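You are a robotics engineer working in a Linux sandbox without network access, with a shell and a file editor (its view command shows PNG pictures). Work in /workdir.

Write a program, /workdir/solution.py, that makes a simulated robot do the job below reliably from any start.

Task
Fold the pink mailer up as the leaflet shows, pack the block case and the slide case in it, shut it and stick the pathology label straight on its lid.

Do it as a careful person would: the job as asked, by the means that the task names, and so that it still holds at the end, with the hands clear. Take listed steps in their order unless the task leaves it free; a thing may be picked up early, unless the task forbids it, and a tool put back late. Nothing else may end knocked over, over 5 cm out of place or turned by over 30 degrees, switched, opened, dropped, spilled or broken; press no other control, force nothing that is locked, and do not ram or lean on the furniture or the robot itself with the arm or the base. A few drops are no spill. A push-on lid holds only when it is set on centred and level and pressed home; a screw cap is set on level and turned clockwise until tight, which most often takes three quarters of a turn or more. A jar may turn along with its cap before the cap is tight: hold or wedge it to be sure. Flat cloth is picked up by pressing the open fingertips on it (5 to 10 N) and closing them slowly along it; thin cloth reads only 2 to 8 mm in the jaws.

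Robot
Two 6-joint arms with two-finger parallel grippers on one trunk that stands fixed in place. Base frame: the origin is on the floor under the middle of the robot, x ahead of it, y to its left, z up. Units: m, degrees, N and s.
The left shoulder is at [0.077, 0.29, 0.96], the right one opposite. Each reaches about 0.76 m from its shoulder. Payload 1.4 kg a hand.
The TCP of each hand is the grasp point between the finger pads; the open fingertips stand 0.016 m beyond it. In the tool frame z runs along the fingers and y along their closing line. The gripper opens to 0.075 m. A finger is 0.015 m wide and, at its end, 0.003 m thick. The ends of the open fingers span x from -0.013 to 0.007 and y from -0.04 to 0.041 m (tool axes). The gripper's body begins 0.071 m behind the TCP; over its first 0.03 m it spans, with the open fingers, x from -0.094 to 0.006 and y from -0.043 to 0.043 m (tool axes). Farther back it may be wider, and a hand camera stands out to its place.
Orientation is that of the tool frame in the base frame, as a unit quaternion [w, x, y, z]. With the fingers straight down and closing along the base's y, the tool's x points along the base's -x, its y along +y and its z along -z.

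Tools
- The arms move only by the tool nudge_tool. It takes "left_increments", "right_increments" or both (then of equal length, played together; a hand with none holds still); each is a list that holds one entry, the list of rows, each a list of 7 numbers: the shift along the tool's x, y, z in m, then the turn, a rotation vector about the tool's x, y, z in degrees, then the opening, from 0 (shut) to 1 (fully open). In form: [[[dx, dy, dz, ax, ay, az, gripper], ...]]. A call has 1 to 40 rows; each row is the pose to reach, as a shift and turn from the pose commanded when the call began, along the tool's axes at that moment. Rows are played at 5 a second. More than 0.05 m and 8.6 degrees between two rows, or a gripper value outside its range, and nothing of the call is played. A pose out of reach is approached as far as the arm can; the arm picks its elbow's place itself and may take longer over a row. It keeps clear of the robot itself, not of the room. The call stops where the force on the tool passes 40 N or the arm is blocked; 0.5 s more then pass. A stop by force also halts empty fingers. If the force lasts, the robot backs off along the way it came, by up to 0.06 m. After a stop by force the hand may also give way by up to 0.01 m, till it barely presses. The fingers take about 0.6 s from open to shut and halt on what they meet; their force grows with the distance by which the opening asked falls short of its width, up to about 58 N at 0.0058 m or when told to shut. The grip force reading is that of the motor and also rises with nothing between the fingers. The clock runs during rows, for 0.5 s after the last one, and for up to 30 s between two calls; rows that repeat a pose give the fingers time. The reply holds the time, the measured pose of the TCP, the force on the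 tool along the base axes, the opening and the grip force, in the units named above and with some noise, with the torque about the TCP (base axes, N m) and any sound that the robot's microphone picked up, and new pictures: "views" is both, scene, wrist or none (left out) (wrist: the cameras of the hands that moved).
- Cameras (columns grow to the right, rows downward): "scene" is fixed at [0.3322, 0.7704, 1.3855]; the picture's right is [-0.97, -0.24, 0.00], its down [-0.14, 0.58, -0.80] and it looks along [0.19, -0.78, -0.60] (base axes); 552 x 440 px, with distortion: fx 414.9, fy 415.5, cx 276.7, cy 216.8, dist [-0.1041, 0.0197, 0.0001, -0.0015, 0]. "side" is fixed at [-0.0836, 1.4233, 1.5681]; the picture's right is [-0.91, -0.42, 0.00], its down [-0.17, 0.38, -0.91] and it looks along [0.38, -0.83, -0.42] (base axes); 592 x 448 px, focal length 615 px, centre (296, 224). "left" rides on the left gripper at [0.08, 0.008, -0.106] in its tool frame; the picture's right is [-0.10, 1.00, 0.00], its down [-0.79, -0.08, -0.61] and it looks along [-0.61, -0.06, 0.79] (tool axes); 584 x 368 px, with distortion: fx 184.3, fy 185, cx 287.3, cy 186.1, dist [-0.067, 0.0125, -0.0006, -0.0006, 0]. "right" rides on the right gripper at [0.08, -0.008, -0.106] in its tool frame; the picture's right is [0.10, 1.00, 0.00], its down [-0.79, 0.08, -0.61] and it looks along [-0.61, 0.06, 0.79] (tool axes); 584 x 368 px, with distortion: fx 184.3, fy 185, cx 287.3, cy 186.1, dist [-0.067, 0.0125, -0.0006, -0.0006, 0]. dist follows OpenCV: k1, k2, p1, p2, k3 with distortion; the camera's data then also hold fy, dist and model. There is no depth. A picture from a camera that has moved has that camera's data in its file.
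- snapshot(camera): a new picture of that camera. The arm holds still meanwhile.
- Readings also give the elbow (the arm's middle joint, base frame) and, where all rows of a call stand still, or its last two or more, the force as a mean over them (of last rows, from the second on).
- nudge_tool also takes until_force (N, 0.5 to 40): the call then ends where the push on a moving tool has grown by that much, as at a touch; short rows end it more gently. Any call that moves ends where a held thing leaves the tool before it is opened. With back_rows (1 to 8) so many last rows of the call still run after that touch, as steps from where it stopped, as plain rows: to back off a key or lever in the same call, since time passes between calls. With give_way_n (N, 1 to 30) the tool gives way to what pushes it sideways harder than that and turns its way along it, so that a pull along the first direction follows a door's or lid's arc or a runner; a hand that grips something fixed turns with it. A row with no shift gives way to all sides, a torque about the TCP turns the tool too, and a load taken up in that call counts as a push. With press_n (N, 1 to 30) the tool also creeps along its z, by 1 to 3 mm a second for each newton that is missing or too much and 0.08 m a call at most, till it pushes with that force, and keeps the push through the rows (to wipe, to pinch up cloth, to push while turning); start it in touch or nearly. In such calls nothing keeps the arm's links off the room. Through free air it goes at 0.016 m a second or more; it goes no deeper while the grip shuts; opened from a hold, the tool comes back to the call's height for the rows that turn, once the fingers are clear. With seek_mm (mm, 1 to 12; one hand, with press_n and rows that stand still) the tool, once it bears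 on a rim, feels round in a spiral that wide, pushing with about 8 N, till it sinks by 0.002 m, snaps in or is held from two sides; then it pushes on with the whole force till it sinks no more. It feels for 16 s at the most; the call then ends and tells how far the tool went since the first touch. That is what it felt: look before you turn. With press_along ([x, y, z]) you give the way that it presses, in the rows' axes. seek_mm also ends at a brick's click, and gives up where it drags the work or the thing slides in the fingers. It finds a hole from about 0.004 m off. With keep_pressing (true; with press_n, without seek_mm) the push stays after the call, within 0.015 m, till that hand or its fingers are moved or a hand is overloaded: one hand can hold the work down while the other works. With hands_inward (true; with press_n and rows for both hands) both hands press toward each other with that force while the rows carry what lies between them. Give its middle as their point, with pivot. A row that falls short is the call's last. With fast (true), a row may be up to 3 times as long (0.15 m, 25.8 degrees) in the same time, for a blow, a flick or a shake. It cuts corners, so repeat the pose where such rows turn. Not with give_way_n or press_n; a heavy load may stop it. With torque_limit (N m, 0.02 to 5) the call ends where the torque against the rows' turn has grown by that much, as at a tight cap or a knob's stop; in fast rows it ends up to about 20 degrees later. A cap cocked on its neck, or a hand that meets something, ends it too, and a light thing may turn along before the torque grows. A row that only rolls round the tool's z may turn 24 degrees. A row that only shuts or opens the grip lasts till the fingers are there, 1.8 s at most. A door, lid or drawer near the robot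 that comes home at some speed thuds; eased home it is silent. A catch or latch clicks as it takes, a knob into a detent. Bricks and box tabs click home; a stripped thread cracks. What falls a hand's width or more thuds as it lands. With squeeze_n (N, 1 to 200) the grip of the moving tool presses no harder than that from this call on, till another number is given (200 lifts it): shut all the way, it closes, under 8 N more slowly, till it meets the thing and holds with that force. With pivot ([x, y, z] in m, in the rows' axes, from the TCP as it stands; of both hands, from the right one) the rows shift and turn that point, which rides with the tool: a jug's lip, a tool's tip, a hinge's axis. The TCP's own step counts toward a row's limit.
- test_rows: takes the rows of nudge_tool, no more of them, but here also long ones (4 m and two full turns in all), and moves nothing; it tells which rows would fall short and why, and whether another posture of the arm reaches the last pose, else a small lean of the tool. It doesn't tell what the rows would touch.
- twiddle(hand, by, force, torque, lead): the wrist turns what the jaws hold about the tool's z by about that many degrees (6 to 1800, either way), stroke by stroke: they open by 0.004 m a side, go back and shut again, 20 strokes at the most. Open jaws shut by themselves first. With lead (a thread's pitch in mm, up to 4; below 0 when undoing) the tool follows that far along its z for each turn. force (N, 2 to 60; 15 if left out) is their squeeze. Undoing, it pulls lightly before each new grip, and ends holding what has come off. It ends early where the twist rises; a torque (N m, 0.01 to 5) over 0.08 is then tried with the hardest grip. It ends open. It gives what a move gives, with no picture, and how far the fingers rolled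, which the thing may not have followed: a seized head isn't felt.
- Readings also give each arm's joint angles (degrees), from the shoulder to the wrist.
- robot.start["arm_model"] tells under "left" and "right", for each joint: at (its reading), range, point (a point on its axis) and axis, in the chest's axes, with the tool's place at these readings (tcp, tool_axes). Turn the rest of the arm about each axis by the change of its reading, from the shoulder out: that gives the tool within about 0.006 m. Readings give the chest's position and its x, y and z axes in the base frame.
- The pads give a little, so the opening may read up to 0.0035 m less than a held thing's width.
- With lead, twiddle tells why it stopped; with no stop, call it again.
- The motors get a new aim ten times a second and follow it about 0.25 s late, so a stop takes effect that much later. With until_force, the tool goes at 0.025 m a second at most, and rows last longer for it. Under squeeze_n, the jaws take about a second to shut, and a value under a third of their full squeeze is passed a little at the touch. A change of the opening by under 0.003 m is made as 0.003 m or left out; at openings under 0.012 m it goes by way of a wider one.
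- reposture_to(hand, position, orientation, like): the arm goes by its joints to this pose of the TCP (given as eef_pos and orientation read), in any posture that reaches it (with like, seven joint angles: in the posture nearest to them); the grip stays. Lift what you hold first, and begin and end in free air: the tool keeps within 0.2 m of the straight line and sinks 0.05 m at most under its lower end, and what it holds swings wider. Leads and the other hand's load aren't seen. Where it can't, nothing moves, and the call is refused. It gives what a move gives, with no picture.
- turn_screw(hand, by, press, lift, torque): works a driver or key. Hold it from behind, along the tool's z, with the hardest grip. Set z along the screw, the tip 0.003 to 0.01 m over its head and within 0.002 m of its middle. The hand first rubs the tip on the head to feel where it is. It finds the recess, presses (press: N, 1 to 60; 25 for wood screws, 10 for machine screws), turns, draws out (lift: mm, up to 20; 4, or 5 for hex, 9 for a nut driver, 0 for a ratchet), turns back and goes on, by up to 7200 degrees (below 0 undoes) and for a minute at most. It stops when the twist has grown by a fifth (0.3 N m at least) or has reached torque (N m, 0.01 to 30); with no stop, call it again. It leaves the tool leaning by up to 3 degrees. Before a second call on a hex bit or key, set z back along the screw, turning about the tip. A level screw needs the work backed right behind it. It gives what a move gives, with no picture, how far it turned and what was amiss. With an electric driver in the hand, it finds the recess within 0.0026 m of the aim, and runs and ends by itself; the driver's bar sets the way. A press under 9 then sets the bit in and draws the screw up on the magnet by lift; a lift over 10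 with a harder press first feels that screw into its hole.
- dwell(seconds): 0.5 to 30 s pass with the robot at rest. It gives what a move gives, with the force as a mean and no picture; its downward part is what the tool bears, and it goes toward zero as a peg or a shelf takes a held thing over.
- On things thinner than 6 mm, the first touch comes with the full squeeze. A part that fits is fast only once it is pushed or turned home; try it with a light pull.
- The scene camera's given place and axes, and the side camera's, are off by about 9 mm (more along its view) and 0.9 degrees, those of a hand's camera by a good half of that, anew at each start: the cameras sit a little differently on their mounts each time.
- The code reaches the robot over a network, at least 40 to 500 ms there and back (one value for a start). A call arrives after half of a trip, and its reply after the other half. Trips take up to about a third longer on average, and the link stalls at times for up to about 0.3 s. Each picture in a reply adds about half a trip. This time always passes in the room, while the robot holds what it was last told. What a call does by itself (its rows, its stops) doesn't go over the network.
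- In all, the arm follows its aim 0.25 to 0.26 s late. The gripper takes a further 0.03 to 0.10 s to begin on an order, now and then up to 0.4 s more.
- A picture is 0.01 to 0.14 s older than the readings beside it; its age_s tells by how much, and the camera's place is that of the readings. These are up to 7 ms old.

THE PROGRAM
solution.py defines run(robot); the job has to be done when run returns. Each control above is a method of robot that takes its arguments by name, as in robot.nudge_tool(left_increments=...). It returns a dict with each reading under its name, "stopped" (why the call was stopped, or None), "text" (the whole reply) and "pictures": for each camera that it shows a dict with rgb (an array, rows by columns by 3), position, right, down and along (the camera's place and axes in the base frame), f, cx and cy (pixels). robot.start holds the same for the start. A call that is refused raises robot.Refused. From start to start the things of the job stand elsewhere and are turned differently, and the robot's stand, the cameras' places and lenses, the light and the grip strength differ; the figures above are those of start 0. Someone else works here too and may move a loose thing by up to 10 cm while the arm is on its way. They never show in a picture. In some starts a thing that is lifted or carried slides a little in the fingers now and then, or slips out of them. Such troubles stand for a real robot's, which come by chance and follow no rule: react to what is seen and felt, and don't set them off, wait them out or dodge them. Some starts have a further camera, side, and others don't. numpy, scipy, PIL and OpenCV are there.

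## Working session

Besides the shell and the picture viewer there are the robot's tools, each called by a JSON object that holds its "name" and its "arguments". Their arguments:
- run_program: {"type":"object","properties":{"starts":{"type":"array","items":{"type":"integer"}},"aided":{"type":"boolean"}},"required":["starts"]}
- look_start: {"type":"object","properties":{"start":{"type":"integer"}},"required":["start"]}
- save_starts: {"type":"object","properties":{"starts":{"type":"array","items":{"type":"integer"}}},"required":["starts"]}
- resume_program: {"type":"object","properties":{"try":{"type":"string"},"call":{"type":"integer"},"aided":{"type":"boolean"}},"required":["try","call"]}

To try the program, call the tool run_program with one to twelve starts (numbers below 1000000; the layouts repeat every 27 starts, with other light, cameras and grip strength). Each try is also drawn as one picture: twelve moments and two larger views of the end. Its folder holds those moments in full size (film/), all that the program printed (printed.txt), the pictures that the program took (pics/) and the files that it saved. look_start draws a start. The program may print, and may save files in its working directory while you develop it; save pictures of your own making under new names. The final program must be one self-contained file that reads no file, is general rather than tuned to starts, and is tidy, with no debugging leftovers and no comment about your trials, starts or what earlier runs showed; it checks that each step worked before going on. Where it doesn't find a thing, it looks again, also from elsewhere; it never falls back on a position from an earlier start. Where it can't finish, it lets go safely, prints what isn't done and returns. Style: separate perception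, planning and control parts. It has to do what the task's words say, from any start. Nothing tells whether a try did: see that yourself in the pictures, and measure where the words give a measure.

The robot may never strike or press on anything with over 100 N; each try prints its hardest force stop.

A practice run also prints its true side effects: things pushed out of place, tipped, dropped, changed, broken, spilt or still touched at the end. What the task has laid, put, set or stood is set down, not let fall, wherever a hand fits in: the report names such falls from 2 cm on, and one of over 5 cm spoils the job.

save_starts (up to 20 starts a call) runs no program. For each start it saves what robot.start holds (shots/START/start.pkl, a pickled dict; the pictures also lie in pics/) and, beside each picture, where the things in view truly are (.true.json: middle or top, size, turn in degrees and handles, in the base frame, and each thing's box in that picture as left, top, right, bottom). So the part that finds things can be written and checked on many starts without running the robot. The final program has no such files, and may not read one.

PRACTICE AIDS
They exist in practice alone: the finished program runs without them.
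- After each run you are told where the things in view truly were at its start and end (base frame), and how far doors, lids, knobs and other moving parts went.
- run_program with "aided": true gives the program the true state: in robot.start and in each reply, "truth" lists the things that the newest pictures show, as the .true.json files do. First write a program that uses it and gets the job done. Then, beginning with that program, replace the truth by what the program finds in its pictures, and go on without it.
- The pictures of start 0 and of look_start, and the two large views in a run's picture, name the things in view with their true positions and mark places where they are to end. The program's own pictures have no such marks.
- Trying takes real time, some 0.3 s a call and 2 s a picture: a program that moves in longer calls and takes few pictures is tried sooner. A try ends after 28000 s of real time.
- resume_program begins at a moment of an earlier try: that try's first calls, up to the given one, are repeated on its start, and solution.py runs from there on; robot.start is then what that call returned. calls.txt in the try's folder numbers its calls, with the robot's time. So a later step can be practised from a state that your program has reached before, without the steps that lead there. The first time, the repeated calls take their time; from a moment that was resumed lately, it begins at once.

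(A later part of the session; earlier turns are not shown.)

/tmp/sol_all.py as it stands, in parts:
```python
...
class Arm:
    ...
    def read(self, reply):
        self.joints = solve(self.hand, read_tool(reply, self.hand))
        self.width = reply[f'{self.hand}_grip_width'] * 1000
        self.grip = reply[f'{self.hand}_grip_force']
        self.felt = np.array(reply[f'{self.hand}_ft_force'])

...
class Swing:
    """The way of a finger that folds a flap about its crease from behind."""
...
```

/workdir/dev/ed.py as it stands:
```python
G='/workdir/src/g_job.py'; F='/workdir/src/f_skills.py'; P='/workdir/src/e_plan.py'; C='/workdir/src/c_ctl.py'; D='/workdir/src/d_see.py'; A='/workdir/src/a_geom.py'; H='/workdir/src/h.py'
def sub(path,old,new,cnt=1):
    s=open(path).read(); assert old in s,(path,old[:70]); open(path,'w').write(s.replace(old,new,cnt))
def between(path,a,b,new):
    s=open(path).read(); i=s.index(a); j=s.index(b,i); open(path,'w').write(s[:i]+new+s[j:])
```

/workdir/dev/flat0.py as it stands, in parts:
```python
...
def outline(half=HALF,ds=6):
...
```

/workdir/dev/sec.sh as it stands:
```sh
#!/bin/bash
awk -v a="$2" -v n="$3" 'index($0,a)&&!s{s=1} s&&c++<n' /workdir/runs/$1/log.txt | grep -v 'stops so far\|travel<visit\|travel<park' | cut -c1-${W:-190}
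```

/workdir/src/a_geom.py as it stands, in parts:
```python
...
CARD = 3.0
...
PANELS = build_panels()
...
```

```bash
cd /workdir && sed -n 1,78p src/g_job.py && sed -n 627,720p src/g_job.py && grep -n "class Swing" -A75 src/e_plan.py
```

```text
# ----------------------------------------------------------------------------------------------
# The job
# ----------------------------------------------------------------------------------------------

# How often a step of some kind may be tried, where that is not six times.
MOST_TRIES = {'sliding': 14, 'bending': 10, 'folding': 8, 'making': 4, 'packing': 9}


class Job(Skills):
    def __init__(self, robot):
        super().__init__(robot)
        self.done = set()
        self.tries = Counter()

    def is_placed(self, shift, swing):
        place, target = place_of(self.mailer), working_place(self.table, self.mailer)
        room, best = working_room(self.table, self.mailer, [place, target])
        return np.linalg.norm((place - target)[:2]) < shift and abs(wrap(place[2] - SQUARE)) < swing and room >= min(0, best - 6)

    def slide(self, force=4.0):
        """Drag the blank toward its working place under the shut fingers of both hands."""
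        for hand, arm in self.arms.items():
            if arm.force.any():
                self.let_up(hand)
        start = self.mailer.place
        stop = next_stop(self.table, self.mailer, working_place(self.table, self.mailer))
        end, rows = self.planner.stroke(self.table, self.mailer, stop)
        self.make_way('left', rows[0]['left'])
        for hand, tool in rows[0].items():
            self.travel(hand, shifted(tool, 25 * Z), 0.0)
        if not self.glance() or max(apart(start, self.mailer.place)) > 12:
            return self.look('left')
        self.arms.move(**{hand: [Way(tool, step=7), Way(force=-force * Z, rows=2)] for hand, tool in rows[0].items()})
        for hand in HANDS:
            self.eyes.note_touch(hand)
        self.arms.move(**{hand: [Way(after[hand], force=force * (0.6 * unit((after[hand] - before[hand])[:3, 3]) - Z), rows=1)
                                 for before, after in zip(rows, rows[1:])] for hand in HANDS})
        self.arms.move(**{hand: [Way(arm.tool, force=-force * Z, rows=1), Way(force=NO_FORCE, rows=2),
                                 Way(shifted(arm.tool, 45 * Z))] for hand, arm in self.arms.items()})
        self.mailer = Mailer(end, self.mailer.angles)
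        if not self.glance():
            self.look('left')

    def harder(self, flap):
        """By how many newtons to push harder on the edge of a flap, if that has slipped from the finger before."""
        self.tries[flap] += 1
        return 1.2 * min(self.tries[flap] - 1, 2)

    def holding_spot(self, hand):
        return apply(inverse(self.mailer.place) @ self.arms[hand].goal, TIP)[:2]

    def start_ear(self, hand, wall):
        """Bend a flat ear up from the table, far enough for a finger to get behind it later."""
        sign, name, (flip, angle) = SIDES[hand], f'{hand} {wall} ear', (1, 56) if wall == 'back' else (-1, 44)
        rotations = [aim(back, -sign * tilt) for back, tilt in LIFT_LEANS]
        if wall == 'back' and self.tries[f'bending the {name} up'] % 2 == 0:
            rotations.insert(0, turn(Z, -15 * sign) @ aim(0, -26 * sign))
        swings = [Swing(self.mailer, name, (128.3 * sign, 76 * flip), rotation, LIFT_GAP, (-25 * sign, 40 * flip)) for rotation in rotations]
        swing = self.hold_floor(OTHER[hand], 28, {swing: swing.catching(6, angle) for swing in swings})
        self.rise(hand, self.catch(hand, swing, 6.4 + self.harder(name), angle), 22)
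        self.look(hand, {name: 18})

    def start_front(self, hand='left'):
        """Get a finger under the front wall where its bent ear leaves a gap, and bend the wall up."""
        sign, ear = SIDES[hand], f'{hand} front ear'
        spot = np.interp(self.mailer.angles[ear], (20, 45, 80), (102, 91, 84)) * sign, -111.5
        swing = partial(Swing, name='front', spot=spot, rotation=aim(15, 0, 90 * sign), gap=70.0)
        self.hold_floor(OTHER[hand], 28, {None: swing(self.mailer, anchor=(60 * sign, 22)).catching(6, 62, ear)})
        anchor = self.holding_spot(OTHER[hand]) + (85 * sign, 0)
        self.rise(hand, self.catch(hand, swing(self.mailer, anchor=anchor), 5.5, 62), 30)
        self.look(hand, {'front': 25, ear: self.mailer.angles[ear] + 8})

    def push_front(self, angle, seconds, hand='left'):
        sign = SIDES[hand]
        swings = [Swing(self.mailer, 'front', (60 * sign, -114.5), aim(back, -10 * sign, 90 * sign)) for back in (15, 5)]
        self.push_over(hand, swings, partial(self.hold_floor, OTHER[hand], 28), 15, angle, seconds)

    def front_ear_scene(self, hand, wall, angle, lean, spin, gap=0.0, slant=0):
    def steps(self):
        """The steps that are still needed, in order: what each does, how, and the creases that it moves."""
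        angles, done = self.mailer.angles, self.done
        if 'right side' not in done:
            if angles['back'] < 10 and not self.is_placed(*((16, 5) if angles['left front ear'] < 9 > angles['front'] else (24, 7))):
                yield 'sliding the blank into place', self.slide, []
            if len(self.eyes.series) < 2:
                yield 'studying the blank', self.study, []
            for name in SIZES:
                if name not in self.things:
                    yield f'finding the {name}', partial(self.spot, name), []
            if angles['front'] < 70:
                if angles['front'] < 16:
                    if angles['left front ear'] < 9:
                        yield 'bending a front ear up', partial(self.start_ear, 'left', 'front'), ['left front ear']
                    yield 'bending the front wall up', self.start_front, ['front']
                for hand in HANDS:
                    if angles[f'{hand} front ear'] > 6:
                        if angles['front'] < 36:
                            yield 'raising the front wall', partial(self.push_front, 92, 1), ['front']
                        yield f'straightening the {hand} front ear', partial(self.straighten_ear, hand), ['front', f'{hand} front ear']
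                yield 'folding the front wall', partial(self.push_front, 150, 6), ['front']
            for hand in HANDS:
                front, back = f'{hand} front ear', f'{hand} back ear'
                if angles[front] < 78:
                    yield f'folding the {front}', partial(self.set_front_ear, hand), [front]
                if angles[back] < 10:
                    yield f'bending the {back} up', partial(self.start_ear, hand, 'back'), [back]
                if angles[back] < 72:
                    yield f'folding the {back}', partial(self.set_back_ear, hand), [back]
            yield 'making the back and right walls', self.close_right, ['back', 'right outer', 'right top', 'right inner']
        if 'left side' not in done:
            yield 'making the left wall', self.close_left, ['left outer', 'left top', 'left inner']
        if angles['lid'] < 12 and not self.is_placed(*((35, 10) if angles['tuck'] < 30 else (55, 16))):
            yield 'sliding the box into place', self.shift_box, []
        for name in CASES:
            if name not in done:
                yield f'packing the {name}', partial(self.pack, name), []
        if angles['lid'] < 84:
            if angles['tuck'] < 30:
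                yield 'folding the tuck flap', self.start_tuck, ['tuck']
            for hand in SIDES:
                wing = f'{hand} wing'
                if angles[wing] < (95 if angles['tuck'] < 62 and self.tries[f'folding the {wing}'] < 2 else 84):
                    yield f'folding the {wing}', partial(self.set_wing, hand), [wing]
        if angles['lid'] < 84 or 'lid pressed' not in done:
            yield 'shutting the lid', partial(self.shut_lid, HANDS[self.tries['shutting the lid'] % 2]), ['lid', 'tuck']
        for result, name, action in (('label taken', 'peeling the label off', self.take_label),
                                     ('label laid', 'laying the label on the lid', self.lay_label),
                                     ('label pressed', 'pressing the label down', self.press_label)):
            if result not in done:
                yield name, action, []

    def attempt(self, action, creases):
        """Do a step; if it goes wrong, let go and see how things stand."""
        try:
            for hand, arm in self.arms.items():
                if arm.adrift and not arm.force.any():
                    self.park(hand)
            action()
            self.planner.caution = 0
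        except Failure:
            self.planner.caution += 7
            self.withdraw()
            self.look('left', {name: self.mailer.angles[name] for name in creases})

    def work(self):
        self.survey()
        while step := next(self.steps(), None):
            name, action, creases = step
            self.tries[name] += 1
            if self.tries[name] > MOST_TRIES.get(name.split()[0], 6):
                raise Failure(f'{name} did not work')
            self.attempt(action, creases)


def run(robot):
    job = Job(robot)
    try:
        job.work()
    except (Failure, robot.Refused) as failure:
        left = [name for name, _, _ in job.steps()] if job.table else ['everything']
        print(f'Stopped: {failure}. Not done: {", ".join(left)}.')
    job.withdraw()
142:class Swing:
143-    """The way of a finger that folds a flap about its crease from behind."""
144-
145-    def __init__(self, mailer, name, spot, rotation, gap=0.0, anchor=None, sway=0.0):
146-        parent, hinge, outward, _ = PANELS[name]
147-        frame = mailer.frames()[parent]
148-        self.mailer, self.name, self.gap, self.sway = mailer, name, gap, sway
149-        self.rotation = mailer.place[:3, :3] @ rotation
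150-        self.outward, self.up = frame[:3, :3] @ outward, frame[:3, 2]
151-        self.length = (np.r_[spot, 0] - hinge) @ outward
152-        self.foot = apply(frame, (*spot, 0)) - self.length * self.outward
153-        self.moment = crease_moment(name)
154-        line = outward if anchor is None else np.r_[np.subtract(spot, anchor), 0]
155-        self.skew = frame[:3, :3] @ (line / (line @ outward) - outward)
156-
157-    def tool(self, out, up, depth=0.0, facing=None):
158-        point = finger_point(self.rotation, -self.outward if facing is None else facing, self.gap, depth)
159-        return reaching(self.rotation, self.foot + out * self.outward + up * self.up, point)
160-
161-    def tip(self, tool):
162-        """How far out from the crease, and how high, the fingertip stands."""
163-        offset = apply(tool, finger_point(self.rotation, -self.outward, self.gap)) - self.foot
164-        return offset @ self.outward, offset @ self.up
165-
166-    def bearing(self, tool):
167-        out, up = self.tip(tool)
168-        return np.degrees(np.arctan2(up, out))
169-
170-    def way(self, angle, radius=None, depth=0.0, inward=0.0, load=1.0, step=7.0):
171-        """The finger, so far up from its tip, behind the flap: folding it and pushing toward the crease."""
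172-        radius = radius or self.length
173-        along = cos(angle) * self.outward + sin(angle) * self.up
174-        across = cos(angle) * self.up - sin(angle) * self.outward
175-        tool = self.tool(radius * cos(angle) + HALF_CARD * sin(angle),
176-                         HALF_CARD + radius * sin(angle) + (min(load, 1) * self.sway - HALF_CARD) * cos(angle),
177-                         depth, None if self.gap else across)
178-        return Way(tool, self.gap, load * self.moment / radius * across - inward * (along + self.skew), step)
179-
180-    def rolling(self, angle, depth, **options):
181-        """Like way, but so that nothing slides: the flap's edge rests so far up the finger
182-        until the flap has passed the finger's slope, and from there on the tip pushes."""
183-        slope = np.degrees(np.arctan2(-self.rotation[:, 2] @ self.up, -self.rotation[:, 2] @ self.outward))
184-        if angle < slope:
185-            return self.way(angle, depth=depth, inward=2 * (1 - angle / slope), **options)
186-        hinge = np.cross(self.outward, self.up)
187-        slant = self.rotation[:, 2] @ hinge
188-        way = self.way(angle, self.length - depth * np.sqrt(1 - slant ** 2), **options)
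189-        return way._replace(tool=shifted(way.tool, depth * slant * hinge))
190-
191-    def scene(self, way, angle):
192-        return Scene(way, self.mailer.folded({self.name: angle}), (self.name,))
193-
194-    def catching(self, push, angle, *touched):
195-        """The scenes in which the flat flap is caught by its edge and bent to an angle."""
196-        return [self.scene(self.way(a, inward=push), a)._replace(touched=(self.name, *touched)) for a in (angle, 0)]
197-
198-
199-class Stance:
200-    """A hand's pose, with what is needed to judge the room around it."""
201-
202-    def __init__(self, arm, tool, gap=0.0, force=NO_FORCE, load=NO_LOAD):
203-        hand = arm.hand
204-        self.hand, self.tool, self.gap, self.force = hand, tool, gap, force
205-        self.joint_room = joint_room(hand, tool)
206-        if self.joint_room < -6:
207-            return
208-        joints = solve(hand, tool)
209-        strain = yielding(hand, joints, force) if force.any() else 0
210-        excess = max(1, np.linalg.norm(strain) / MOST_STRAIN)
211-        self.force, self.command = force / excess, forward(hand, joints - arm.offsets + strain / excess)
212-        self.joint_room = min(self.joint_room + 3, joint_room(hand, self.command))
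213-        self.cloud = apply(tool, np.vstack([hand_cloud(gap), load]))
214-        self.centres = arm_spheres(hand, tool)[:13]
215-
216-    def room_beside(self, other):
217-        if min(self.joint_room, other.joint_room) < -6:
```

```bash
cd /workdir && grep -n "^==\|CAL\|true M" runs/089_start117/log.txt | cut -c1-260 | head -75; cat dev/m0.py
```

```text
13: CAL#0 6/6 [477.0 249.1 -56.7]err[-7.2 -3.8 0.7]1.3 strain[1.0 0.6 0.6 0.4 0.6 0.3] [-0.7 0.5 0.2 1.8 -0.5 0.9][-7.1 -2.7 2.6 0.3 0.1 0.2] [0.7 -0.6 0.3 -2.1 -0.1 3.3][-2.8 1.1 3.5 -0.3 0.1 0.2]
17:== sliding the blank into place | call 18 37s
22:   true M(484 245 1|-58 t0)  | err [-4.2 1.1 0.7]2.1  
27:   true M(497 211 2|-78 t0)  | err [0.2 -1.2 0.7]2.3  F=3
28:== sliding the blank into place | call 27 61s
33:   true M(497 211 2|-78 t0)  | err [-6.4 -1.4 0.7]2.6  
38:   true M(504 208 2|-86 t0)  | err [-1.7 -2.8 0.7]2.3  F=3
39:== sliding the blank into place | call 36 72s
44:   true M(504 208 2|-86 t0)  | err [-3.8 -3.9 0.7]2.5  
49:   true M(507 202 2|-90 t0)  | err [-2.5 -3.4 0.7]2.4  
50:== studying the blank | call 45 83s
62: CAL#10 8/8 [498.2 213.6 -88.2]err[-11.6 -8.8 -3.6]1.8 strain[2.3 5.1 1.5 2.6 2.2 1.4 2.0 2.1] [-2.0 0.4 0.5 2.2 -0.7 -0.2][-4.5 -4.7 4.4 0.5 -0.0 0.2] [1.8 -0.3 1.8 -4.2 0.1 4.7][-0.3 -0.3 2.5 -0.3 0.4 0.2]
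66:== bending a front ear up | call 64 124s
70:   true M(507 202 2|-90 t0)  | err [-10.7 -11.5 -3.6]1.3  
82:   true M(507 202 1|-90 t0) LFE=18 | err [-12.4 -7.9 -3.6]1.9  
83:== bending the front wall up | call 78 154s
88:   true M(507 202 2|-90 t0) LFE=18 | err [-11.6 -8.2 -3.6]2.0  
101:   true M(515 203 1|-94 t0) F=18 LFE=25 | err [-13.2 -7.9 -3.6]1.7  
102:== raising the front wall | call 94 188s
107:   true M(515 203 2|-94 t0) F=18 LFE=25 | err [-8.3 -11.3 -3.6]0.9  
116:   true M(519 205 1|-96 t0) F=50 LFE=25 | err [-11.6 -8.8 -3.6]1.6  
117:== sliding the blank into place | call 107 215s
123:   true M(519 205 1|-96 t0) F=49? LFE=25 | err [-12.8 -11.0 -3.6]1.4  
128:   true M(461 127 2|-94 t0) F=49 LFE=25 | err [-11.1 -9.2 -3.6]1.6  
129:== sliding the blank into place | call 117 232s
134:   true M(461 127 2|-94 t0) F=49 LFE=25 | err [-12.7 -9.5 -3.6]1.5  
139:   true M(450 111 2|-93 t0) F=49 LFE=25 | err [-11.1 -8.1 -3.6]2.1  
140:== straightening the left front ear | call 126 242s
144:   true M(450 111 2|-93 t0) F=49 LFE=25 | err [-9.8 -9.2 -3.6]2.1  
151:   true M(449 111 1|-92 t0) F=49 | err [-9.6 -4.1 -3.6]2.2  
152:== folding the front wall | call 136 268s
157:   true M(449 111 1|-92 t0) F=49 | err [-10.8 -6.4 -3.6]1.6  
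169:   true M(449 111 1|-92 t0) F=86 RFE=-11 LFE=-3 | err [-10.5 -3.5 -3.6]2.1  
170:== folding the left front ear | call 152 301s
178:   true M(449 111 1|-92 t0) F=86 RFE=-11 LFE=93 | err [-10.7 -4.1 -3.6]1.8  
179:== bending the left back ear up | call 159 327s
192:   true M(449 111 1|-92 t0) F=86 RFE=-11 LFE=93 LBE=17 | err [-11.1 -3.2 -3.6]1.8  
193:== folding the left back ear | call 170 347s
206:   true M(450 111 1|-92 t0) F=86 RFE=-11 LFE=93 LBE=98 | err [-9.0 -5.5 -3.6]1.1  F=-4
207:== folding the right front ear | call 182 367s
211:   true M(450 111 1|-92 t0) F=86 RFE=-11 LFE=93 LBE=98 | err [-11.9 -7.2 -3.6]2.4  
218:   true M(449 112 1|-93 t0) F=82 RFE=90 LFE=93 LBE=98 | err [-11.3 -7.9 -3.6]1.9  
219:== bending the right back ear up | call 191 404s
224:   true M(449 112 1|-93 t0) F=82 RFE=90 LFE=93 LBE=98 | err [-9.6 -8.6 -3.6]1.8  
236:   true M(449 112 1|-93 t0) F=82 RFE=90 LFE=93 LBE=98 | err [-11.6 -8.1 -3.6]2.2  
237:== bending the right back ear up | call 206 428s
250:   true M(449 112 1|-93 t0) F=82 RFE=90 LFE=93 LBE=97 | err [-12.1 -8.5 -3.6]2.1  RBE=-3
251:== bending the right back ear up | call 217 446s
264:   true M(449 112 1|-93 t0) F=82 RFE=90 LFE=93 LBE=97 | err [-12.5 -8.3 -3.6]2.1  
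265:== bending the right back ear up | call 228 464s
278:   true M(449 112 1|-93 t0) F=82 RFE=90 LFE=93 LBE=97 | err [-11.9 -8.1 -3.6]2.1  
279:== bending the right back ear up | call 239 483s
292:   true M(449 112 1|-93 t0) F=82 RFE=90 LFE=93 LBE=97 | err [-12.0 -8.6 -3.6]2.2  
293:== bending the right back ear up | call 250 501s
306:   true M(449 112 1|-93 t0) F=82 RFE=90 LFE=93 LBE=97 | err [-12.1 -8.5 -3.6]2.3  
307:== bending the right back ear up | call 261 520s
320:   true M(449 112 1|-93 t0) F=82 RFE=90 LFE=93 LBE=97 | err [-12.4 -8.3 -3.6]2.2  
321:== bending the right back ear up | call 272 538s
334:   true M(449 113 1|-93 t0) F=82 RFE=90 LFE=93 LBE=97 | err [-10.8 -8.6 -3.6]2.2  
335:== bending the right back ear up | call 283 556s
348:   true M(449 113 1|-93 t0) F=82 RFE=90 LFE=93 LBE=97 | err [-11.6 -8.5 -3.6]2.2  
349:== bending the right back ear up | call 294 574s
362:   true M(449 113 1|-93 t0) F=82 RFE=90 RBE=3 LFE=93 LBE=97 | err [-11.0 -8.5 -3.6]2.3  
368:== end call 309 603s M(448 114 2|-93 t0) F=82 RFE=90 RBE=3? LFE=93 LBE=97
```

```bash
cd /workdir && for s in 144 171 130; do dev/sec.sh 089_start$s '== bending the right back' 17 | tail -12; done; dev/sec.sh 089_start117 '== bending the left back' 14; ls runs/089_start117/film runs/089_start117/pics | head -90 | tr '\n' ' '; cat dev/pm.py
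```

```text
 SEE#32 0.86 0s [449.5 130.0 -89.2] moved[2.0 -1.1 0.0]-0.1 F=82 RFE=94 LFE=92 LBE=102
   true M(456 121 1|-91 t0) F=81 RFE=94 LFE=92 LBE=100 | err [-8.9 -6.6 -3.3]1.8  LBE=3
   192 hold_down<hold_floor L[-28 20 -3] e[-2.9 -3.9 -6.2] F[-0 -0 27] w0.0 g40
   193 travel<catch R[118 78 10] e[3.2 -0.7 1.3] F[1 -0 7] w41.8
   194 catch<start_ear R[103 73 11] e[-5.7 -6.5 1.6] F[8 -0 6] w42.5
   195 catch<start_ear R[104 72 11] e[-5.5 -6.8 1.0] F[7 2 9] w42.5
   196 catch<start_ear R[103 74 13] e[-5.9 -5.2 -1.7] F[6 3 -2] w42.5
   197 follow<catch R[103 74 17] e[-5.2 -5.5 -4.7] F[4 4 -0] w42.5
   198 follow<catch R[103 74 19] e[-3.3 -5.4 -9.0] F[5 2 -1] w42.5
   199 follow<catch R[98 73 36] e[-1.5 -6.5 -4.3] F[7 -2 1] w42.5
   200 follow<catch R[79 72 57] e[-10.0 -7.5 6.4] F[5 -3 4] w42.1
   201 rise<start_ear R[117 77 46] e[2.0 -2.0 -8.1] F[0 -0 -0] w42.1
   true M(451 118 2|-92 t0) F=82 RFE=95 LFE=92 LBE=99 | err [-8.1 -6.0 -2.7]2.3  
   177 hold_down<hold_floor L[-27 20 -3] e[-2.3 -3.8 -6.5] F[-2 -1 30] w0.0 g43
   178 travel<catch R[118 78 9] e[3.3 -1.5 0.5] F[1 -0 7] w41.8
   179 catch<start_ear R[101 71 11] e[-8.0 -8.2 1.7] F[7 -2 7] w42.2
   180 catch<start_ear R[102 70 10] e[-7.5 -8.5 1.3] F[7 -3 7] w42.2
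   181 catch<start_ear R[102 70 9] e[-7.4 -9.1 0.5] F[7 2 11] w42.0
   182 catch<start_ear R[101 72 12] e[-8.3 -7.1 -1.8] F[5 1 -0] w42.5
   183 follow<catch R[101 72 14] e[-7.4 -7.2 -7.1] F[5 1 -1] w42.5 g3
   184 follow<catch R[100 72 21] e[-6.1 -7.3 -6.6] F[5 1 -1] w42.5
   185 follow<catch R[96 71 33] e[-2.8 -8.3 -6.7] F[7 -3 1] w42.2
   186 follow<catch R[77 70 55] e[-12.0 -9.2 5.8] F[5 -4 4] w42.0
   187 rise<start_ear R[113 77 48] e[-1.7 -2.3 -4.8] F[-1 -1 -1] w42.0
   choose 16 fit_beside<hold_down<hold_floor 80 [] [ 16. 215.  20.  50. 102.  40.  83. 129. 122. 122. 113.]
   152 let_up<hold_down L[-48 26 31] e[1.5 1.6 2.7] F[0 1 -2] w0.0 g40
   153 travel<approach L[-24 21 22] e[1.3 -2.8 0.8] F[0 -0 2] w0.0 g40
 SEE#24 0.80 0s [424.8 77.8 -89.5] moved[12.3 5.0 0.0]-1.1 F=79 RFE=93 LFE=92 LBE=99
   true M(415 80 2|-90 t0) F=79 RFE=94 LFE=93 LBE=98 | err [2.2 9.8 -3.3]0.5  
 FAILURE the mailer has moved approach<hold_down<hold_floor
   156 let_go<withdraw L[-51 20 61] e[0.5 1.8 -2.8] F[-0 0 -1] w20.0
 SEE#25 0.87 1s [423.9 77.3 -89.6] moved[0.5 -0.9 0.0]-0.1 F=79 RFE=94 LFE=92 LBE=98
   true M(415 80 2|-90 t0) F=79 RFE=94 LFE=93 LBE=98 | err [2.7 8.9 -3.3]0.4  
== bending the right back ear up | call 162 354s
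   choose 20 fit_beside<hold_down<hold_floor 360 [] [146. 169.  20. 357.  73.  27.  55. 235. 229. 235. 221.]
   163 travel<approach L[-24 23 21] e[1.0 -0.8 -0.2] F[-1 -2 0] w0.0 g39
== bending the left back ear up | call 159 327s
   choose 20 fit_beside<hold_down<hold_floor 1 [] [ 89. 160.  20.  50.  47.  30.  33.  61.  43. 131. 164.]
   160 hold_down<hold_floor R[59 17 -9] e[7.8 -7.4 -11.8] F[3 -2 30] w0.0 g43
   161 travel<catch L[-115 75 3] e[-1.5 -1.1 -1.4] F[1 -0 5] w41.6
   162 catch<start_ear L[-101 72 4] e[6.4 -3.7 0.6] F[-6 -1 5] w42.2
   163 catch<start_ear L[-102 72 12] e[6.1 -3.8 3.6] F[-5 -0 -1] w42.2
   164 follow<catch L[-102 72 13] e[5.2 -3.6 -1.9] F[-4 1 -1] w42.2
   165 follow<catch L[-100 73 21] e[4.9 -3.0 -0.8] F[-6 1 -1] w42.2
   166 follow<catch L[-98 73 25] e[-0.1 -2.9 -9.1] F[-6 3 0] w42.2
   167 follow<catch L[-91 73 37] e[-3.5 -2.7 -7.4] F[-5 1 2] w42.2
   168 rise<start_ear L[-115 73 40] e[-1.6 -3.1 -8.1] F[-0 -0 -1] w41.9
 SEE#29 0.86 1s [446.2 122.2 -90.2] moved[-0.3 1.0 0.0]-0.0 F=84 RFE=-10 LFE=92 LBE=17
   true M(449 111 1|-92 t0) F=86 RFE=-11 LFE=93 LBE=17 | err [-11.1 -3.2 -3.6]1.8  
runs/089_start117/film: 00_0s.png 01_23s.png 02_61s.png 03_86s.png 04_116s.png 05_152s.png 06_192s.png 07_245s.png 08_315s.png 09_398s.png 10_493s.png 11_603s.png  runs/089_start117/pics: 000_left.json 000_left.png 000_right.json 000_right.png 000_scene.json 000_scene.png 000_side.json 000_side.png 007_right.json 007_right.png 010_right.json 010_right.png 013_right.json 013_right.png 017_left.json 017_left.png 019_left.json 019_left.png 022_left.json 022_left.png 027_left.json 027_left.png 028_right.json 028_right.png 034_left.json 034_left.png 035_right.json 035_right.png 038_left.json 038_left.png 039_right.json 039_right.png 044_left.json 044_left.png 045_right.json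 045_right.png 049_left.json 049_left.png 050_right.json 050_right.png 055_left.json 055_left.png 056_right.json 056_right.png 058_right.json 058_right.png 063_right.json 063_right.png 065_right.json 065_right.png 069_left.json 069_left.png 072_left.json 072_left.png 074_left.json 074_left.png 077_left.json 077_left.png 079_left.json 079_left.png 084_right.json 084_right.png 085_left.json 085_left.png 098_left.json 098_left.png 102_right.json 102_right.png 103_left.json 103_left.png 117_left.json 117_left.png 121_right.json 121_right.png 122_left.json import sys,glob,cv2,numpy as np
r=sys.argv[1]; fs=sorted(glob.glob(f'/workdir/runs/{r}/pics/*.png'))
lo,hi=int(sys.argv[2]),int(sys.argv[3]); nc=int(sys.argv[4]) if len(sys.argv)>4 else 3
ims=[]
for f in fs:
    n=f.split('/')[-1]
    if lo<=int(n.split('_')[0])<=hi:
        im=cv2.imread(f)[::-1,::-1].copy(); im=im[:,60:-60].copy(); cv2.putText(im,n,(5,15),0,.5,(0,255,255)); ims.append(im)
while len(ims)%nc: ims.append(ims[0]*0)
cv2.imwrite('/workdir/v/a.png',np.vstack([np.hstack(ims[i:i+nc]) for i in range(0,len(ims),nc)]))
```

```bash
cd /workdir && python3 -c "
import numpy as np
exec(open('src/a_geom.py').read())
for n in ('floor','right back ear','right outer','right top','right inner','right wing','back','lid'): print(n, PANELS[n].outline.round(1).tolist())
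print(CARD)
" ; grep -n "LIFT_LEANS\|LIFT_GAP" src/*.py | head; grep -n "def calibrate" -A45 src/d_see.py; cat mk; ls dev/m*.py; tail -n 5 dev/m1.py
```

```text
floor [[83.3, -51.5], [83.3, 51.5], [-83.3, 51.5], [-83.3, -51.5]]
right back ear [[80.0, 54.5], [124.0, 54.5], [128.3, 58.0], [128.3, 95.5], [104.0, 111.0], [80.0, 111.5]]
right outer [[83.3, -52.0], [146.3, -52.0], [146.3, 52.0], [83.3, 52.0]]
right top [[146.3, -48.8], [153.1, -48.8], [153.1, 48.8], [146.3, 48.8]]
right inner [[153.1, -48.8], [215.0, -45.5], [215.0, 45.5], [153.1, 48.8]]
right wing [[72.3, 117.0], [80.0, 118.5], [92.0, 123.5], [103.0, 131.0], [116.0, 145.0], [126.5, 160.0], [126.5, 187.5], [72.3, 206.4]]
back [[80.0, 51.5], [80.0, 114.5], [-80.0, 114.5], [-80.0, 51.5]]
lid [[72.3, 114.5], [72.3, 214.0], [-72.3, 214.0], [-72.3, 114.5]]
3.0
src/e_plan.py:9:LIFT_LEANS = ((0, 12), (0, 22), (12, 22), (20, 26))
src/e_plan.py:10:LIFT_GAP = 42.0
src/g_job.py:55:        rotations = [aim(back, -sign * tilt) for back, tilt in LIFT_LEANS]
src/g_job.py:58:        swings = [Swing(self.mailer, name, (128.3 * sign, 76 * flip), rotation, LIFT_GAP, (-25 * sign, 40 * flip)) for rotation in rotations]
src/g_job.py:193:        swings = [(Swing(self.mailer, f'{hand} outer', (215 * sign, -10), aim(back, -sign * tilt), LIFT_GAP, holder),)
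src/g_job.py:194:                  for back, tilt in LIFT_LEANS]
498:    def calibrate(self, pictures, blank):
499-        """Learn the joints' offsets and the cameras' seats from one more series of pictures of the
500-        resting blank. Returns the blank, or None if the pictures contradict each other."""
501-        sightings, places = [], []
502-        for picture in pictures:
503-            seen, result = fit_mailer([picture], find_mailer([picture], blank, 56, 12), {},
504-                                      (24, 18, 14, 10, 7, 4, 3, 2), slack=OFFSET_SPREAD)
505-            picture.jitter = np.zeros(6)
506-            if result.support > 0.55:
507-                sightings.append((picture, result.edges[0]))
508-                places.append(seen.place)
509-        if {picture.hand for picture, _ in sightings} != set(HANDS):
510-            return None
511-        series = self.series + [(places[0], sightings)]
512-        shots = [(index, *shot) for index, (_, sightings) in enumerate(series) for shot in sightings]
513-        spread = np.r_[np.tile(np.r_[OFFSET_SPREAD, MOUNT_SPREAD], 2), 2, np.tile((100, 100, 30), len(series)),
514-                       np.tile(JOINT_SLACK, len(shots))]
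515-        tips = hand_cloud(0.0)[hand_cloud(0.0)[:, 2] == TIP[2]]
516-
517-        def unpack(values):
518-            arms, rise, blanks, jitters = np.split(values, (24, 25, 25 + 3 * len(series)))
519-            return (dict(zip(HANDS, arms.reshape(2, 2, 6))), jitters.reshape(-1, 6), [
520-                flat_pose(*place[:2, 3] + shift[:2], yaw_of(place) + shift[2], TABLE + rise[0])
521-                for (place, _), shift in zip(series, blanks.reshape(-1, 3))])
522-
523-        def misses(values):
524-            arms, jitters, blanks = unpack(values)
525-            heights = [apply(forward(hand, joints + arms[hand][0]), tips)[:, 2].min() for hand, joints in self.touches]
526-            return np.concatenate([0.3 * (np.array(heights) + 1 - CARD - blanks[0][2, 3])] + [
527-                picture.misses(edges, [Face(blanks[index], None, None)] * len(PANELS), picture.eye(jitter, *arms[picture.hand]))
528-                for (index, picture, edges), jitter in zip(shots, jitters)])
529-
530-        values = np.zeros(len(spread))
531-        weights = np.concatenate([np.full(len(self.touches), 15), *(edges.weights for _, _, edges in shots)])
532-        for scale in (50, 3, 0.7):
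533-            values = descend(misses, weights, values, spread, scale)
534-        arms, jitters, blanks = unpack(values)
535-        if abs(jitters / JOINT_SLACK).max() > 6:
536-            return None
537-        self.series = series
538-        for hand, camera in self.items():
539-            camera.arm.correct(arms[hand][0])
540-            camera.error = arms[hand][1]
541-        for (_, picture, _), jitter in zip(shots, jitters):
542-            picture.jitter = jitter
543-        return Mailer(blanks[-1])
#!/bin/bash
# ./mk main.py : builds solution.py from the modules, the harness and a main
cd /workdir; cat src/[a-g]_*.py src/h.py $1 > solution.py; python3 -m py_compile solution.py
dev/m0.py
dev/m1.py
dev/m2.py
dev/m3.py
dev/m4.py
dev/mont.py
dev/mot0.py
TWEAK={'peek':['catch','bend','push_over','straighten','set_front_ear','raise_back','roll_over','lock_side','shift_box','pack','start_tuck','shut_lid','tuck_in','follow','lay_label','take_label'],'cams':['scene']}
```

```bash
cd /workdir && sed -n 188,194p runs/089_start117/calls.txt | cut -c1-100; cat > dev/m5.py <<'EOF'
RESUME='089_start117/ck_191'; STOP_AT=['folding the right back']
TWEAK={'peek':['catch','follow'],'cams':['scene','right'],'n':193,'tries':4}
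EOF
python3 - <<'EOF'
exec(open('/workdir/dev/ed.py').read())
sub(G,"""        swings = [Swing(self.mailer, name, (128.3 * sign, 76 * flip), rotation,""","""        along = (76, 84, 76, 88, 70)[self.tries[name] % 5]
        swings = [Swing(self.mailer, name, (128.3 * sign, along * flip), rotation,""")
EOF
./mk dev/m5.py; grep -n "def finger_point" -A12 src/*.py; grep -n "def aim" -A8 src/*.py; grep -n "^TIP\b\|^TIP \|^PAD\|^TIP_STIFF" src/*.py
```

```text
188 397.6 s dwell
189 401.9 s nudge_tool
190 403.5 s nudge_tool
191 403.6 s snapshot
192 406.9 s nudge_tool
193 409.8 s nudge_tool
194 409.9 s snapshot
src/e_plan.py:50:def finger_point(rotation, facing, gap, depth=0.0):
src/e_plan.py-51-    """The point of the tool, so far up the fingers, that meets a flap first when moved a given way.
src/e_plan.py-52-
src/e_plan.py-53-    With open jaws it lies on the trailing finger's pad, with shut jaws on the leading side."""
src/e_plan.py-54-    z = TIP[2] - depth
src/e_plan.py-55-    back, thickness = np.interp(z, FINGER_Z, FINGER_BACK), np.interp(z, FINGER_Z, FINGER_THICKNESS)
src/e_plan.py-56-    along, across = facing @ rotation[:, :2]
src/e_plan.py-57-    y = -np.sign(across) * gap / 2 if gap else np.clip(20 * across, -thickness, thickness)
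src/e_plan.py-58-    return np.array([np.clip(TIP[0] + 40 * along, back, 7), y, z])
src/e_plan.py-59-
src/e_plan.py-60-
src/e_plan.py-61-def block_cloud(size):
src/e_plan.py-62-    """Points all over a block that stands on the origin."""
src/e_plan.py:25:def aim(back=0.0, right=0.0, spin=0.0):
src/e_plan.py-26-    """A tool rotation in the mailer's frame: fingers down and closing along x, then spun about
src/e_plan.py-27-    the vertical, then pointed toward the lid and toward the right by so many degrees."""
src/e_plan.py-28-    return turn(Y, -right) @ turn(X, back) @ turn(Z, spin) @ UPRIGHT
src/e_plan.py-29-
src/e_plan.py-30-
src/e_plan.py-31-def facing(hand, back, inward, spin):
src/e_plan.py-32-    """The same in the base frame, mirrored for the left hand."""
src/e_plan.py-33-    return turn(Z, SQUARE) @ aim(back, -SIDES[hand] * inward, SIDES[hand] * spin)
src/b_kin.py:11:TIP_STIFFNESS = 0.22
src/b_kin.py:16:TIP, PAD = np.array([1.5, 0, 16]), np.array([0, 0, 9])
```

{"name": "resume_program", "arguments": {"try": "089_start117", "call": 191, "aided": true}}

```text
start 117: the program ran to its end; ended at 430 s after 31 calls; force stops 0; side effects: post box is still touched; picture: runs/090_start117/film.png
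truly, at the start (base frame, m): pink mailer middle [0.484, 0.245, 0.741], turned -58.0 degrees; block case middle [0.637, -0.127, 0.758], turned -98.0 degrees; pink mailer inside top [0.488, 0.247, 0.743], turned -58.0 degrees; slide case middle [0.565, -0.117, 0.757], turned -98.0 degrees; pathology label middle [0.736, -0.141, 0.823], turned -98.0 degrees; pink mailer left front ear middle [0.361, 0.289, 0.741], turned to -0.0 degrees (shut 90.0, open 0.0); pink mailer front wall middle [0.414, 0.201, 0.741], turned to 0.0 degrees (shut 90.0, open 0.0); pink mailer left outer wall middle [0.424, 0.343, 0.741], turned to -0.0 degrees (shut 90.0, open 0.0); pink mailer left wall top middle [0.405, 0.372, 0.741], turned to -0.0 degrees (shut 90.0, open 0.0); pink mailer right front ear middle [0.469, 0.115, 0.741], turned to -0.0 degrees (shut 90.0, open 0.0); pink mailer left inner wall middle [0.387, 0.401, 0.741], turned to -0.0 degrees (shut 90.0, open 0.0); pink mailer left back ear middle [0.499, 0.375, 0.741], turned to 0.0 degrees (shut 90.0, open 0.0); pink mailer right outer wall middle [0.545, 0.147, 0.741], turned to -0.0 degrees (shut 90.0, open 0.0); pink mailer back wall middle [0.555, 0.289, 0.741], turned to -0.0 degrees (shut 90.0, open 0.0); pink mailer right wall top middle [0.563, 0.118, 0.741], turned to -0.0 degrees (shut 90.0, open 0.0); pink mailer right back ear middle [0.607, 0.201, 0.741], turned to 0.0 degrees (shut 90.0, open 0.0)
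truly, at the end (base frame, m): pink mailer middle [0.449, 0.112, 0.741], turned -93.0 degrees; block case middle [0.637, -0.127, 0.758], turned -98.0 degrees; pink mailer inside top [0.453, 0.112, 0.743], turned -93.0 degrees; slide case middle [0.565, -0.117, 0.757], turned -98.0 degrees; pathology label middle [0.736, -0.141, 0.823], turned -98.0 degrees; pink mailer back wall middle [0.532, 0.108, 0.742], turned to 0.0 degrees (shut 90.0, open 0.0); pink mailer left back ear middle [0.534, 0.185, 0.764], turned to 97.5 degrees (shut 90.0, open 0.0); pink mailer left front ear middle [0.419, 0.192, 0.774], turned to 93.0 degrees (shut 90.0, open 0.0); pink mailer front wall middle [0.393, 0.115, 0.772], turned to 82.2 degrees (shut 90.0, open 0.0); pink mailer left outer wall middle [0.454, 0.227, 0.742], turned to 0.2 degrees (shut 90.0, open 0.0); pink mailer right front ear middle [0.412, 0.034, 0.774], turned to 89.9 degrees (shut 90.0, open 0.0); pink mailer left wall top middle [0.456, 0.262, 0.742], turned to -0.0 degrees (shut 90.0, open 0.0); pink mailer right outer wall middle [0.443, -0.003, 0.742], turned to 0.5 degrees (shut 90.0, open 0.0); pink mailer right back ear middle [0.525, 0.007, 0.751], turned to 23.8 degrees (shut 90.0, open 0.0); pink mailer right wall top middle [0.441, -0.038, 0.742], turned to -0.0 degrees (shut 90.0, open 0.0); pink mailer lid middle [0.613, 0.104, 0.742], turned to -0.0 degrees (shut 90.0, open 0.0)
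truly, parts that move: pink mailer left front ear turns from 90 (shut) to 0 (open) degrees: -0 at the start, -25.9 to 158.3 on the way, 93 at the end; pink mailer front wall turns from 90 (shut) to 0 (open) degrees: 0 at the start, 0 to 145.5 on the way, 82.2 at the end; pink mailer left outer wall turns from 90 (shut) to 0 (open) degrees: -0 at the start, -0 to 0.3 on the way, 0.2 at the end; pink mailer left wall top turns from 90 (shut) to 0 (open) degrees: -0 at the start, -0 to -0 on the way, -0 at the end; pink mailer right front ear turns from 90 (shut) to 0 (open) degrees: -0 at the start, -25 to 161.1 on the way, 89.9 at the end; pink mailer left inner wall turns from 90 (shut) to 0 (open) degrees: -0 at the start, -0 to -0 on the way, 0 at the end; pink mailer left back ear turns from 90 (shut) to 0 (open) degrees: 0 at the start, 0 to 169.8 on the way, 97.5 at the end; pink mailer right outer wall turns from 90 (shut) to 0 (open) degrees: -0 at the start, -0 to 0.6 on the way, 0.5 at the end
```

```bash
cd /workdir && cut -c1-200 runs/090_start117/log.txt | head -50
```

```text
== bending the right back ear up | call 193 404s
   choose 15 fit_beside<hold_down<hold_floor 152 [] [142. 178.  20. 440.  62.  15.  24. 183. 177. 197. 186.]
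   194 let_up<hold_down L[-46 26 30] e[0.6 -1.2 1.8] F[-0 2 -0] w0.0 g39
   195 travel<approach L[-25 21 21] e[0.5 -3.5 0.2] F[1 -1 1] w0.0 g38
 SEE#0 0.83 0s [441.2 121.9 -91.2] moved[1.8 -0.4 0.0]-0.1 F=83 RFE=89 LFE=93 LBE=98
   true M(449 112 1|-93 t0) F=82 RFE=90 LFE=93 LBE=98 | err [-9.5 -8.3 -3.6]1.8  
   198 hold_down<hold_floor L[-28 20 -3] e[-3.4 -4.2 -6.4] F[1 -1 28] w0.0 g39
   201 travel<catch R[121 74 7] e[5.9 -5.5 -2.0] F[1 -4 6] w42.2 || M(449 112|-93 t0) F=82 RFE=90 LFE=93 LBE=98
   204 catch<start_ear R[100 68 8] e[-8.8 -11.4 1.2] F[7 -1 5] w42.9 || 
   207 catch<start_ear R[100 69 12] e[-9.1 -10.4 -0.1] F[5 -1 -1] w42.9 || RBE=3
   210 follow<catch R[99 69 14] e[-8.6 -9.9 -5.1] F[6 -0 -0] w42.9 || RBE=6
   213 follow<catch R[100 69 15] e[-6.6 -9.8 -9.7] F[5 1 -1] w42.9 || 
   216 follow<catch R[95 69 29] e[-3.9 -9.7 -8.5] F[5 0 -0] w42.9 || RBE=29
   219 follow<catch R[80 68 48] e[-8.9 -10.4 0.5] F[4 -0 4] w42.6 || RBE=57
   220 rise<start_ear R[115 77 46] e[-0.4 -1.9 -4.9] F[-0 -1 0] w42.6
   221 travel<visit R[92 28 108] e[-2.2 -3.3 -1.9] F[-1 2 -0] w42.6
 SEE#1 0.81 1s [440.8 124.4 -90.8] moved[-0.7 -0.8 0.0]0.2 F=81 RFE=89 RBE=23 LFE=93 LBE=98
   true M(449 112 1|-93 t0) F=82 RFE=90 RBE=24 LFE=93 LBE=98 | err [-11.9 -8.8 -3.6]2.2  
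== stop at call 222
EXIT 
== end call 222 430s M(449 112 1|-93 t0) F=82 RFE=90 RBE=24 LFE=93 LBE=98
```

```bash
cd /workdir && cat > dev/m5.py <<'EOF'
RESUME='089_start117/ck_191'; STOP_AT=['folding the right back']
TWEAK={'n':193,'tries':5}
EOF
./mk dev/m5.py; grep -h "right back ear turns" -o runs/089_start117/* 2>/dev/null | head -1; grep -n "def move" -A52 src/c_ctl.py; grep -n "def crease_moment" -A6 src/*.py;  grep -n "def rest_angle" -A5 src/*.py
```

```text
106:    def move(self, hold=1, options=None, **paths):
107-        plans = {hand: self[hand].expand(ways) for hand, ways in paths.items()}
108-        count = max(map(len, plans.values())) + hold
109-        plans = {hand: self[hand].commands(rows + rows[-1:] * (count - len(rows)))
110-                 for hand, rows in plans.items()}
111-        self.send([dict(zip(plans, row)) for row in zip(*plans.values())], options or {})
112-
113-    def jaws(self, hand, gap, rows=2, **options):
114-        """Open or shut the jaws and leave the arm as it is."""
115-        self[hand].gap = gap
116-        self.send([{hand: (self[hand].command, gap)}] * rows, options)
117-
118-    def orders(self):
119-        return {hand: (arm.command, arm.gap) for hand, arm in self.items()}
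120-
121-    def send(self, rows, options):
122-        """Play rows to their end. A stop makes both arms go slack, so an idle one is then ordered anew."""
123-        idle = {hand: order for hand, order in self.orders().items() if hand not in rows[0]}
124-        try:
125-            for _ in range(len(rows) // 30 + 8):
126-                rows = self.shortened(rows)
127-                played, stopped = self.play(rows[:40], options)
128-                rows = [{**idle, **row} if stopped else row for row in rows[played:]]
129-                if not rows:
130-                    return
131-            raise Failure('a move was stopped again and again')
132-        except Failure:
133-            for hand, arm in self.items():
134-                if hand in idle:
135-                    self.nudge(self.shortened([idle, idle]), {})
136-                else:
137-                    arm.restart(arm.command)
138-            raise
139-
140-    def shortened(self, rows):
141-        """The rows, split where a step would be too long."""
142-        parted, last = [], {hand: self[hand].command for hand in rows[0]}
143-        for row in rows:
144-            lengths = [apart(last[hand], row[hand][0]) for hand in row]
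145-            parts = int(max(max(distance / 48, angle / 8.4) for distance, angle in lengths)) + 1
146-            parted += [{hand: (blend(last[hand], tool, (part + 1) / parts), gap) for hand, (tool, gap) in row.items()}
147-                       for part in range(parts)]
148-            last = {hand: row[hand][0] for hand in row}
149-        return parted
150-
151-    def nudge(self, rows, options):
152-        increments = {f'{hand}_increments': [[
153-            [*map(float, to_twist(inverse(self[hand].command) @ tool) / (1000, 1000, 1000, 1, 1, 1)),
154-             float(np.clip(gap / STROKE, 0, 1))] for tool, gap in (row[hand] for row in rows)]] for hand in rows[0]}
155-        for hand in rows[0]:
156-            self[hand].command = rows[-1][hand][0]
157-        return self.take(self.robot.nudge_tool(**increments, **options))
158-
src/e_plan.py:73:def crease_moment(name):
src/e_plan.py-74-    """The moment in N mm that it takes to fold a crease."""
src/e_plan.py-75-    _, _, (x, y, _), outline = PANELS[name]
src/e_plan.py-76-    return CREASE_MOMENT * np.ptp(outline @ (y, -x))
src/e_plan.py-77-
src/e_plan.py-78-
src/e_plan.py-79-def rest_angle(angle):
src/e_plan.py:79:def rest_angle(angle):
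src/e_plan.py-80-    """Where a crease comes to rest after a short fold to an angle."""
src/e_plan.py-81-    return 0.55 * (angle - 11)
src/e_plan.py-82-
src/e_plan.py-83-
src/e_plan.py-84-def footprint(mailer):
```

{"name": "resume_program", "arguments": {"try": "089_start117", "call": 191, "aided": true}}

```text
start 117: the program ran to its end; ended at 503 s after 62 calls; force stops 0; side effects: post box is still touched; picture: runs/091_start117/film.png
truly, at the start (base frame, m): pink mailer middle [0.484, 0.245, 0.741], turned -58.0 degrees; block case middle [0.637, -0.127, 0.758], turned -98.0 degrees; pink mailer inside top [0.488, 0.247, 0.743], turned -58.0 degrees; slide case middle [0.565, -0.117, 0.757], turned -98.0 degrees; pathology label middle [0.736, -0.141, 0.823], turned -98.0 degrees; pink mailer left front ear middle [0.361, 0.289, 0.741], turned to -0.0 degrees (shut 90.0, open 0.0); pink mailer front wall middle [0.414, 0.201, 0.741], turned to 0.0 degrees (shut 90.0, open 0.0); pink mailer left outer wall middle [0.424, 0.343, 0.741], turned to -0.0 degrees (shut 90.0, open 0.0); pink mailer left wall top middle [0.405, 0.372, 0.741], turned to -0.0 degrees (shut 90.0, open 0.0); pink mailer right front ear middle [0.469, 0.115, 0.741], turned to -0.0 degrees (shut 90.0, open 0.0); pink mailer left inner wall middle [0.387, 0.401, 0.741], turned to -0.0 degrees (shut 90.0, open 0.0); pink mailer left back ear middle [0.499, 0.375, 0.741], turned to 0.0 degrees (shut 90.0, open 0.0); pink mailer right outer wall middle [0.545, 0.147, 0.741], turned to -0.0 degrees (shut 90.0, open 0.0); pink mailer back wall middle [0.555, 0.289, 0.741], turned to -0.0 degrees (shut 90.0, open 0.0); pink mailer right wall top middle [0.563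, 0.118, 0.741], turned to -0.0 degrees (shut 90.0, open 0.0); pink mailer right back ear middle [0.607, 0.201, 0.741], turned to 0.0 degrees (shut 90.0, open 0.0)
truly, at the end (base frame, m): pink mailer middle [0.449, 0.112, 0.741], turned -93.0 degrees; block case middle [0.637, -0.127, 0.758], turned -98.0 degrees; pink mailer inside top [0.453, 0.112, 0.743], turned -93.0 degrees; slide case middle [0.565, -0.117, 0.757], turned -98.0 degrees; pathology label middle [0.736, -0.141, 0.823], turned -98.0 degrees; pink mailer back wall middle [0.532, 0.108, 0.741], turned to 0.0 degrees (shut 90.0, open 0.0); pink mailer left back ear middle [0.534, 0.185, 0.764], turned to 97.4 degrees (shut 90.0, open 0.0); pink mailer left front ear middle [0.419, 0.192, 0.774], turned to 93.0 degrees (shut 90.0, open 0.0); pink mailer front wall middle [0.393, 0.115, 0.772], turned to 82.2 degrees (shut 90.0, open 0.0); pink mailer left outer wall middle [0.454, 0.227, 0.742], turned to 0.2 degrees (shut 90.0, open 0.0); pink mailer right front ear middle [0.412, 0.034, 0.774], turned to 89.9 degrees (shut 90.0, open 0.0); pink mailer left wall top middle [0.456, 0.262, 0.742], turned to -0.0 degrees (shut 90.0, open 0.0); pink mailer right outer wall middle [0.443, -0.003, 0.742], turned to 0.3 degrees (shut 90.0, open 0.0); pink mailer right wall top middle [0.442, -0.037, 0.742], turned to -0.0 degrees (shut 90.0, open 0.0); pink mailer right back ear middle [0.525, 0.006, 0.742], turned to 0.8 degrees (shut 90.0, open 0.0); pink mailer lid middle [0.613, 0.104, 0.742], turned to 0.0 degrees (shut 90.0, open 0.0)
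truly, parts that move: pink mailer left front ear turns from 90 (shut) to 0 (open) degrees: -0 at the start, -0 to 93 on the way, 93 at the end; pink mailer front wall turns from 90 (shut) to 0 (open) degrees: 0 at the start, 0 to 82.2 on the way, 82.2 at the end; pink mailer left outer wall turns from 90 (shut) to 0 (open) degrees: -0 at the start, -0 to 0.3 on the way, 0.2 at the end; pink mailer left wall top turns from 90 (shut) to 0 (open) degrees: -0 at the start, -0 to -0 on the way, -0 at the end; pink mailer right front ear turns from 90 (shut) to 0 (open) degrees: -0 at the start, -0 to 90 on the way, 89.9 at the end; pink mailer left inner wall turns from 90 (shut) to 0 (open) degrees: -0 at the start, -0 to -0 on the way, 0 at the end; pink mailer left back ear turns from 90 (shut) to 0 (open) degrees: 0 at the start, 0 to 97.5 on the way, 97.4 at the end; pink mailer right outer wall turns from 90 (shut) to 0 (open) degrees: -0 at the start, -0 to 0.5 on the way, 0.3 at the end
```

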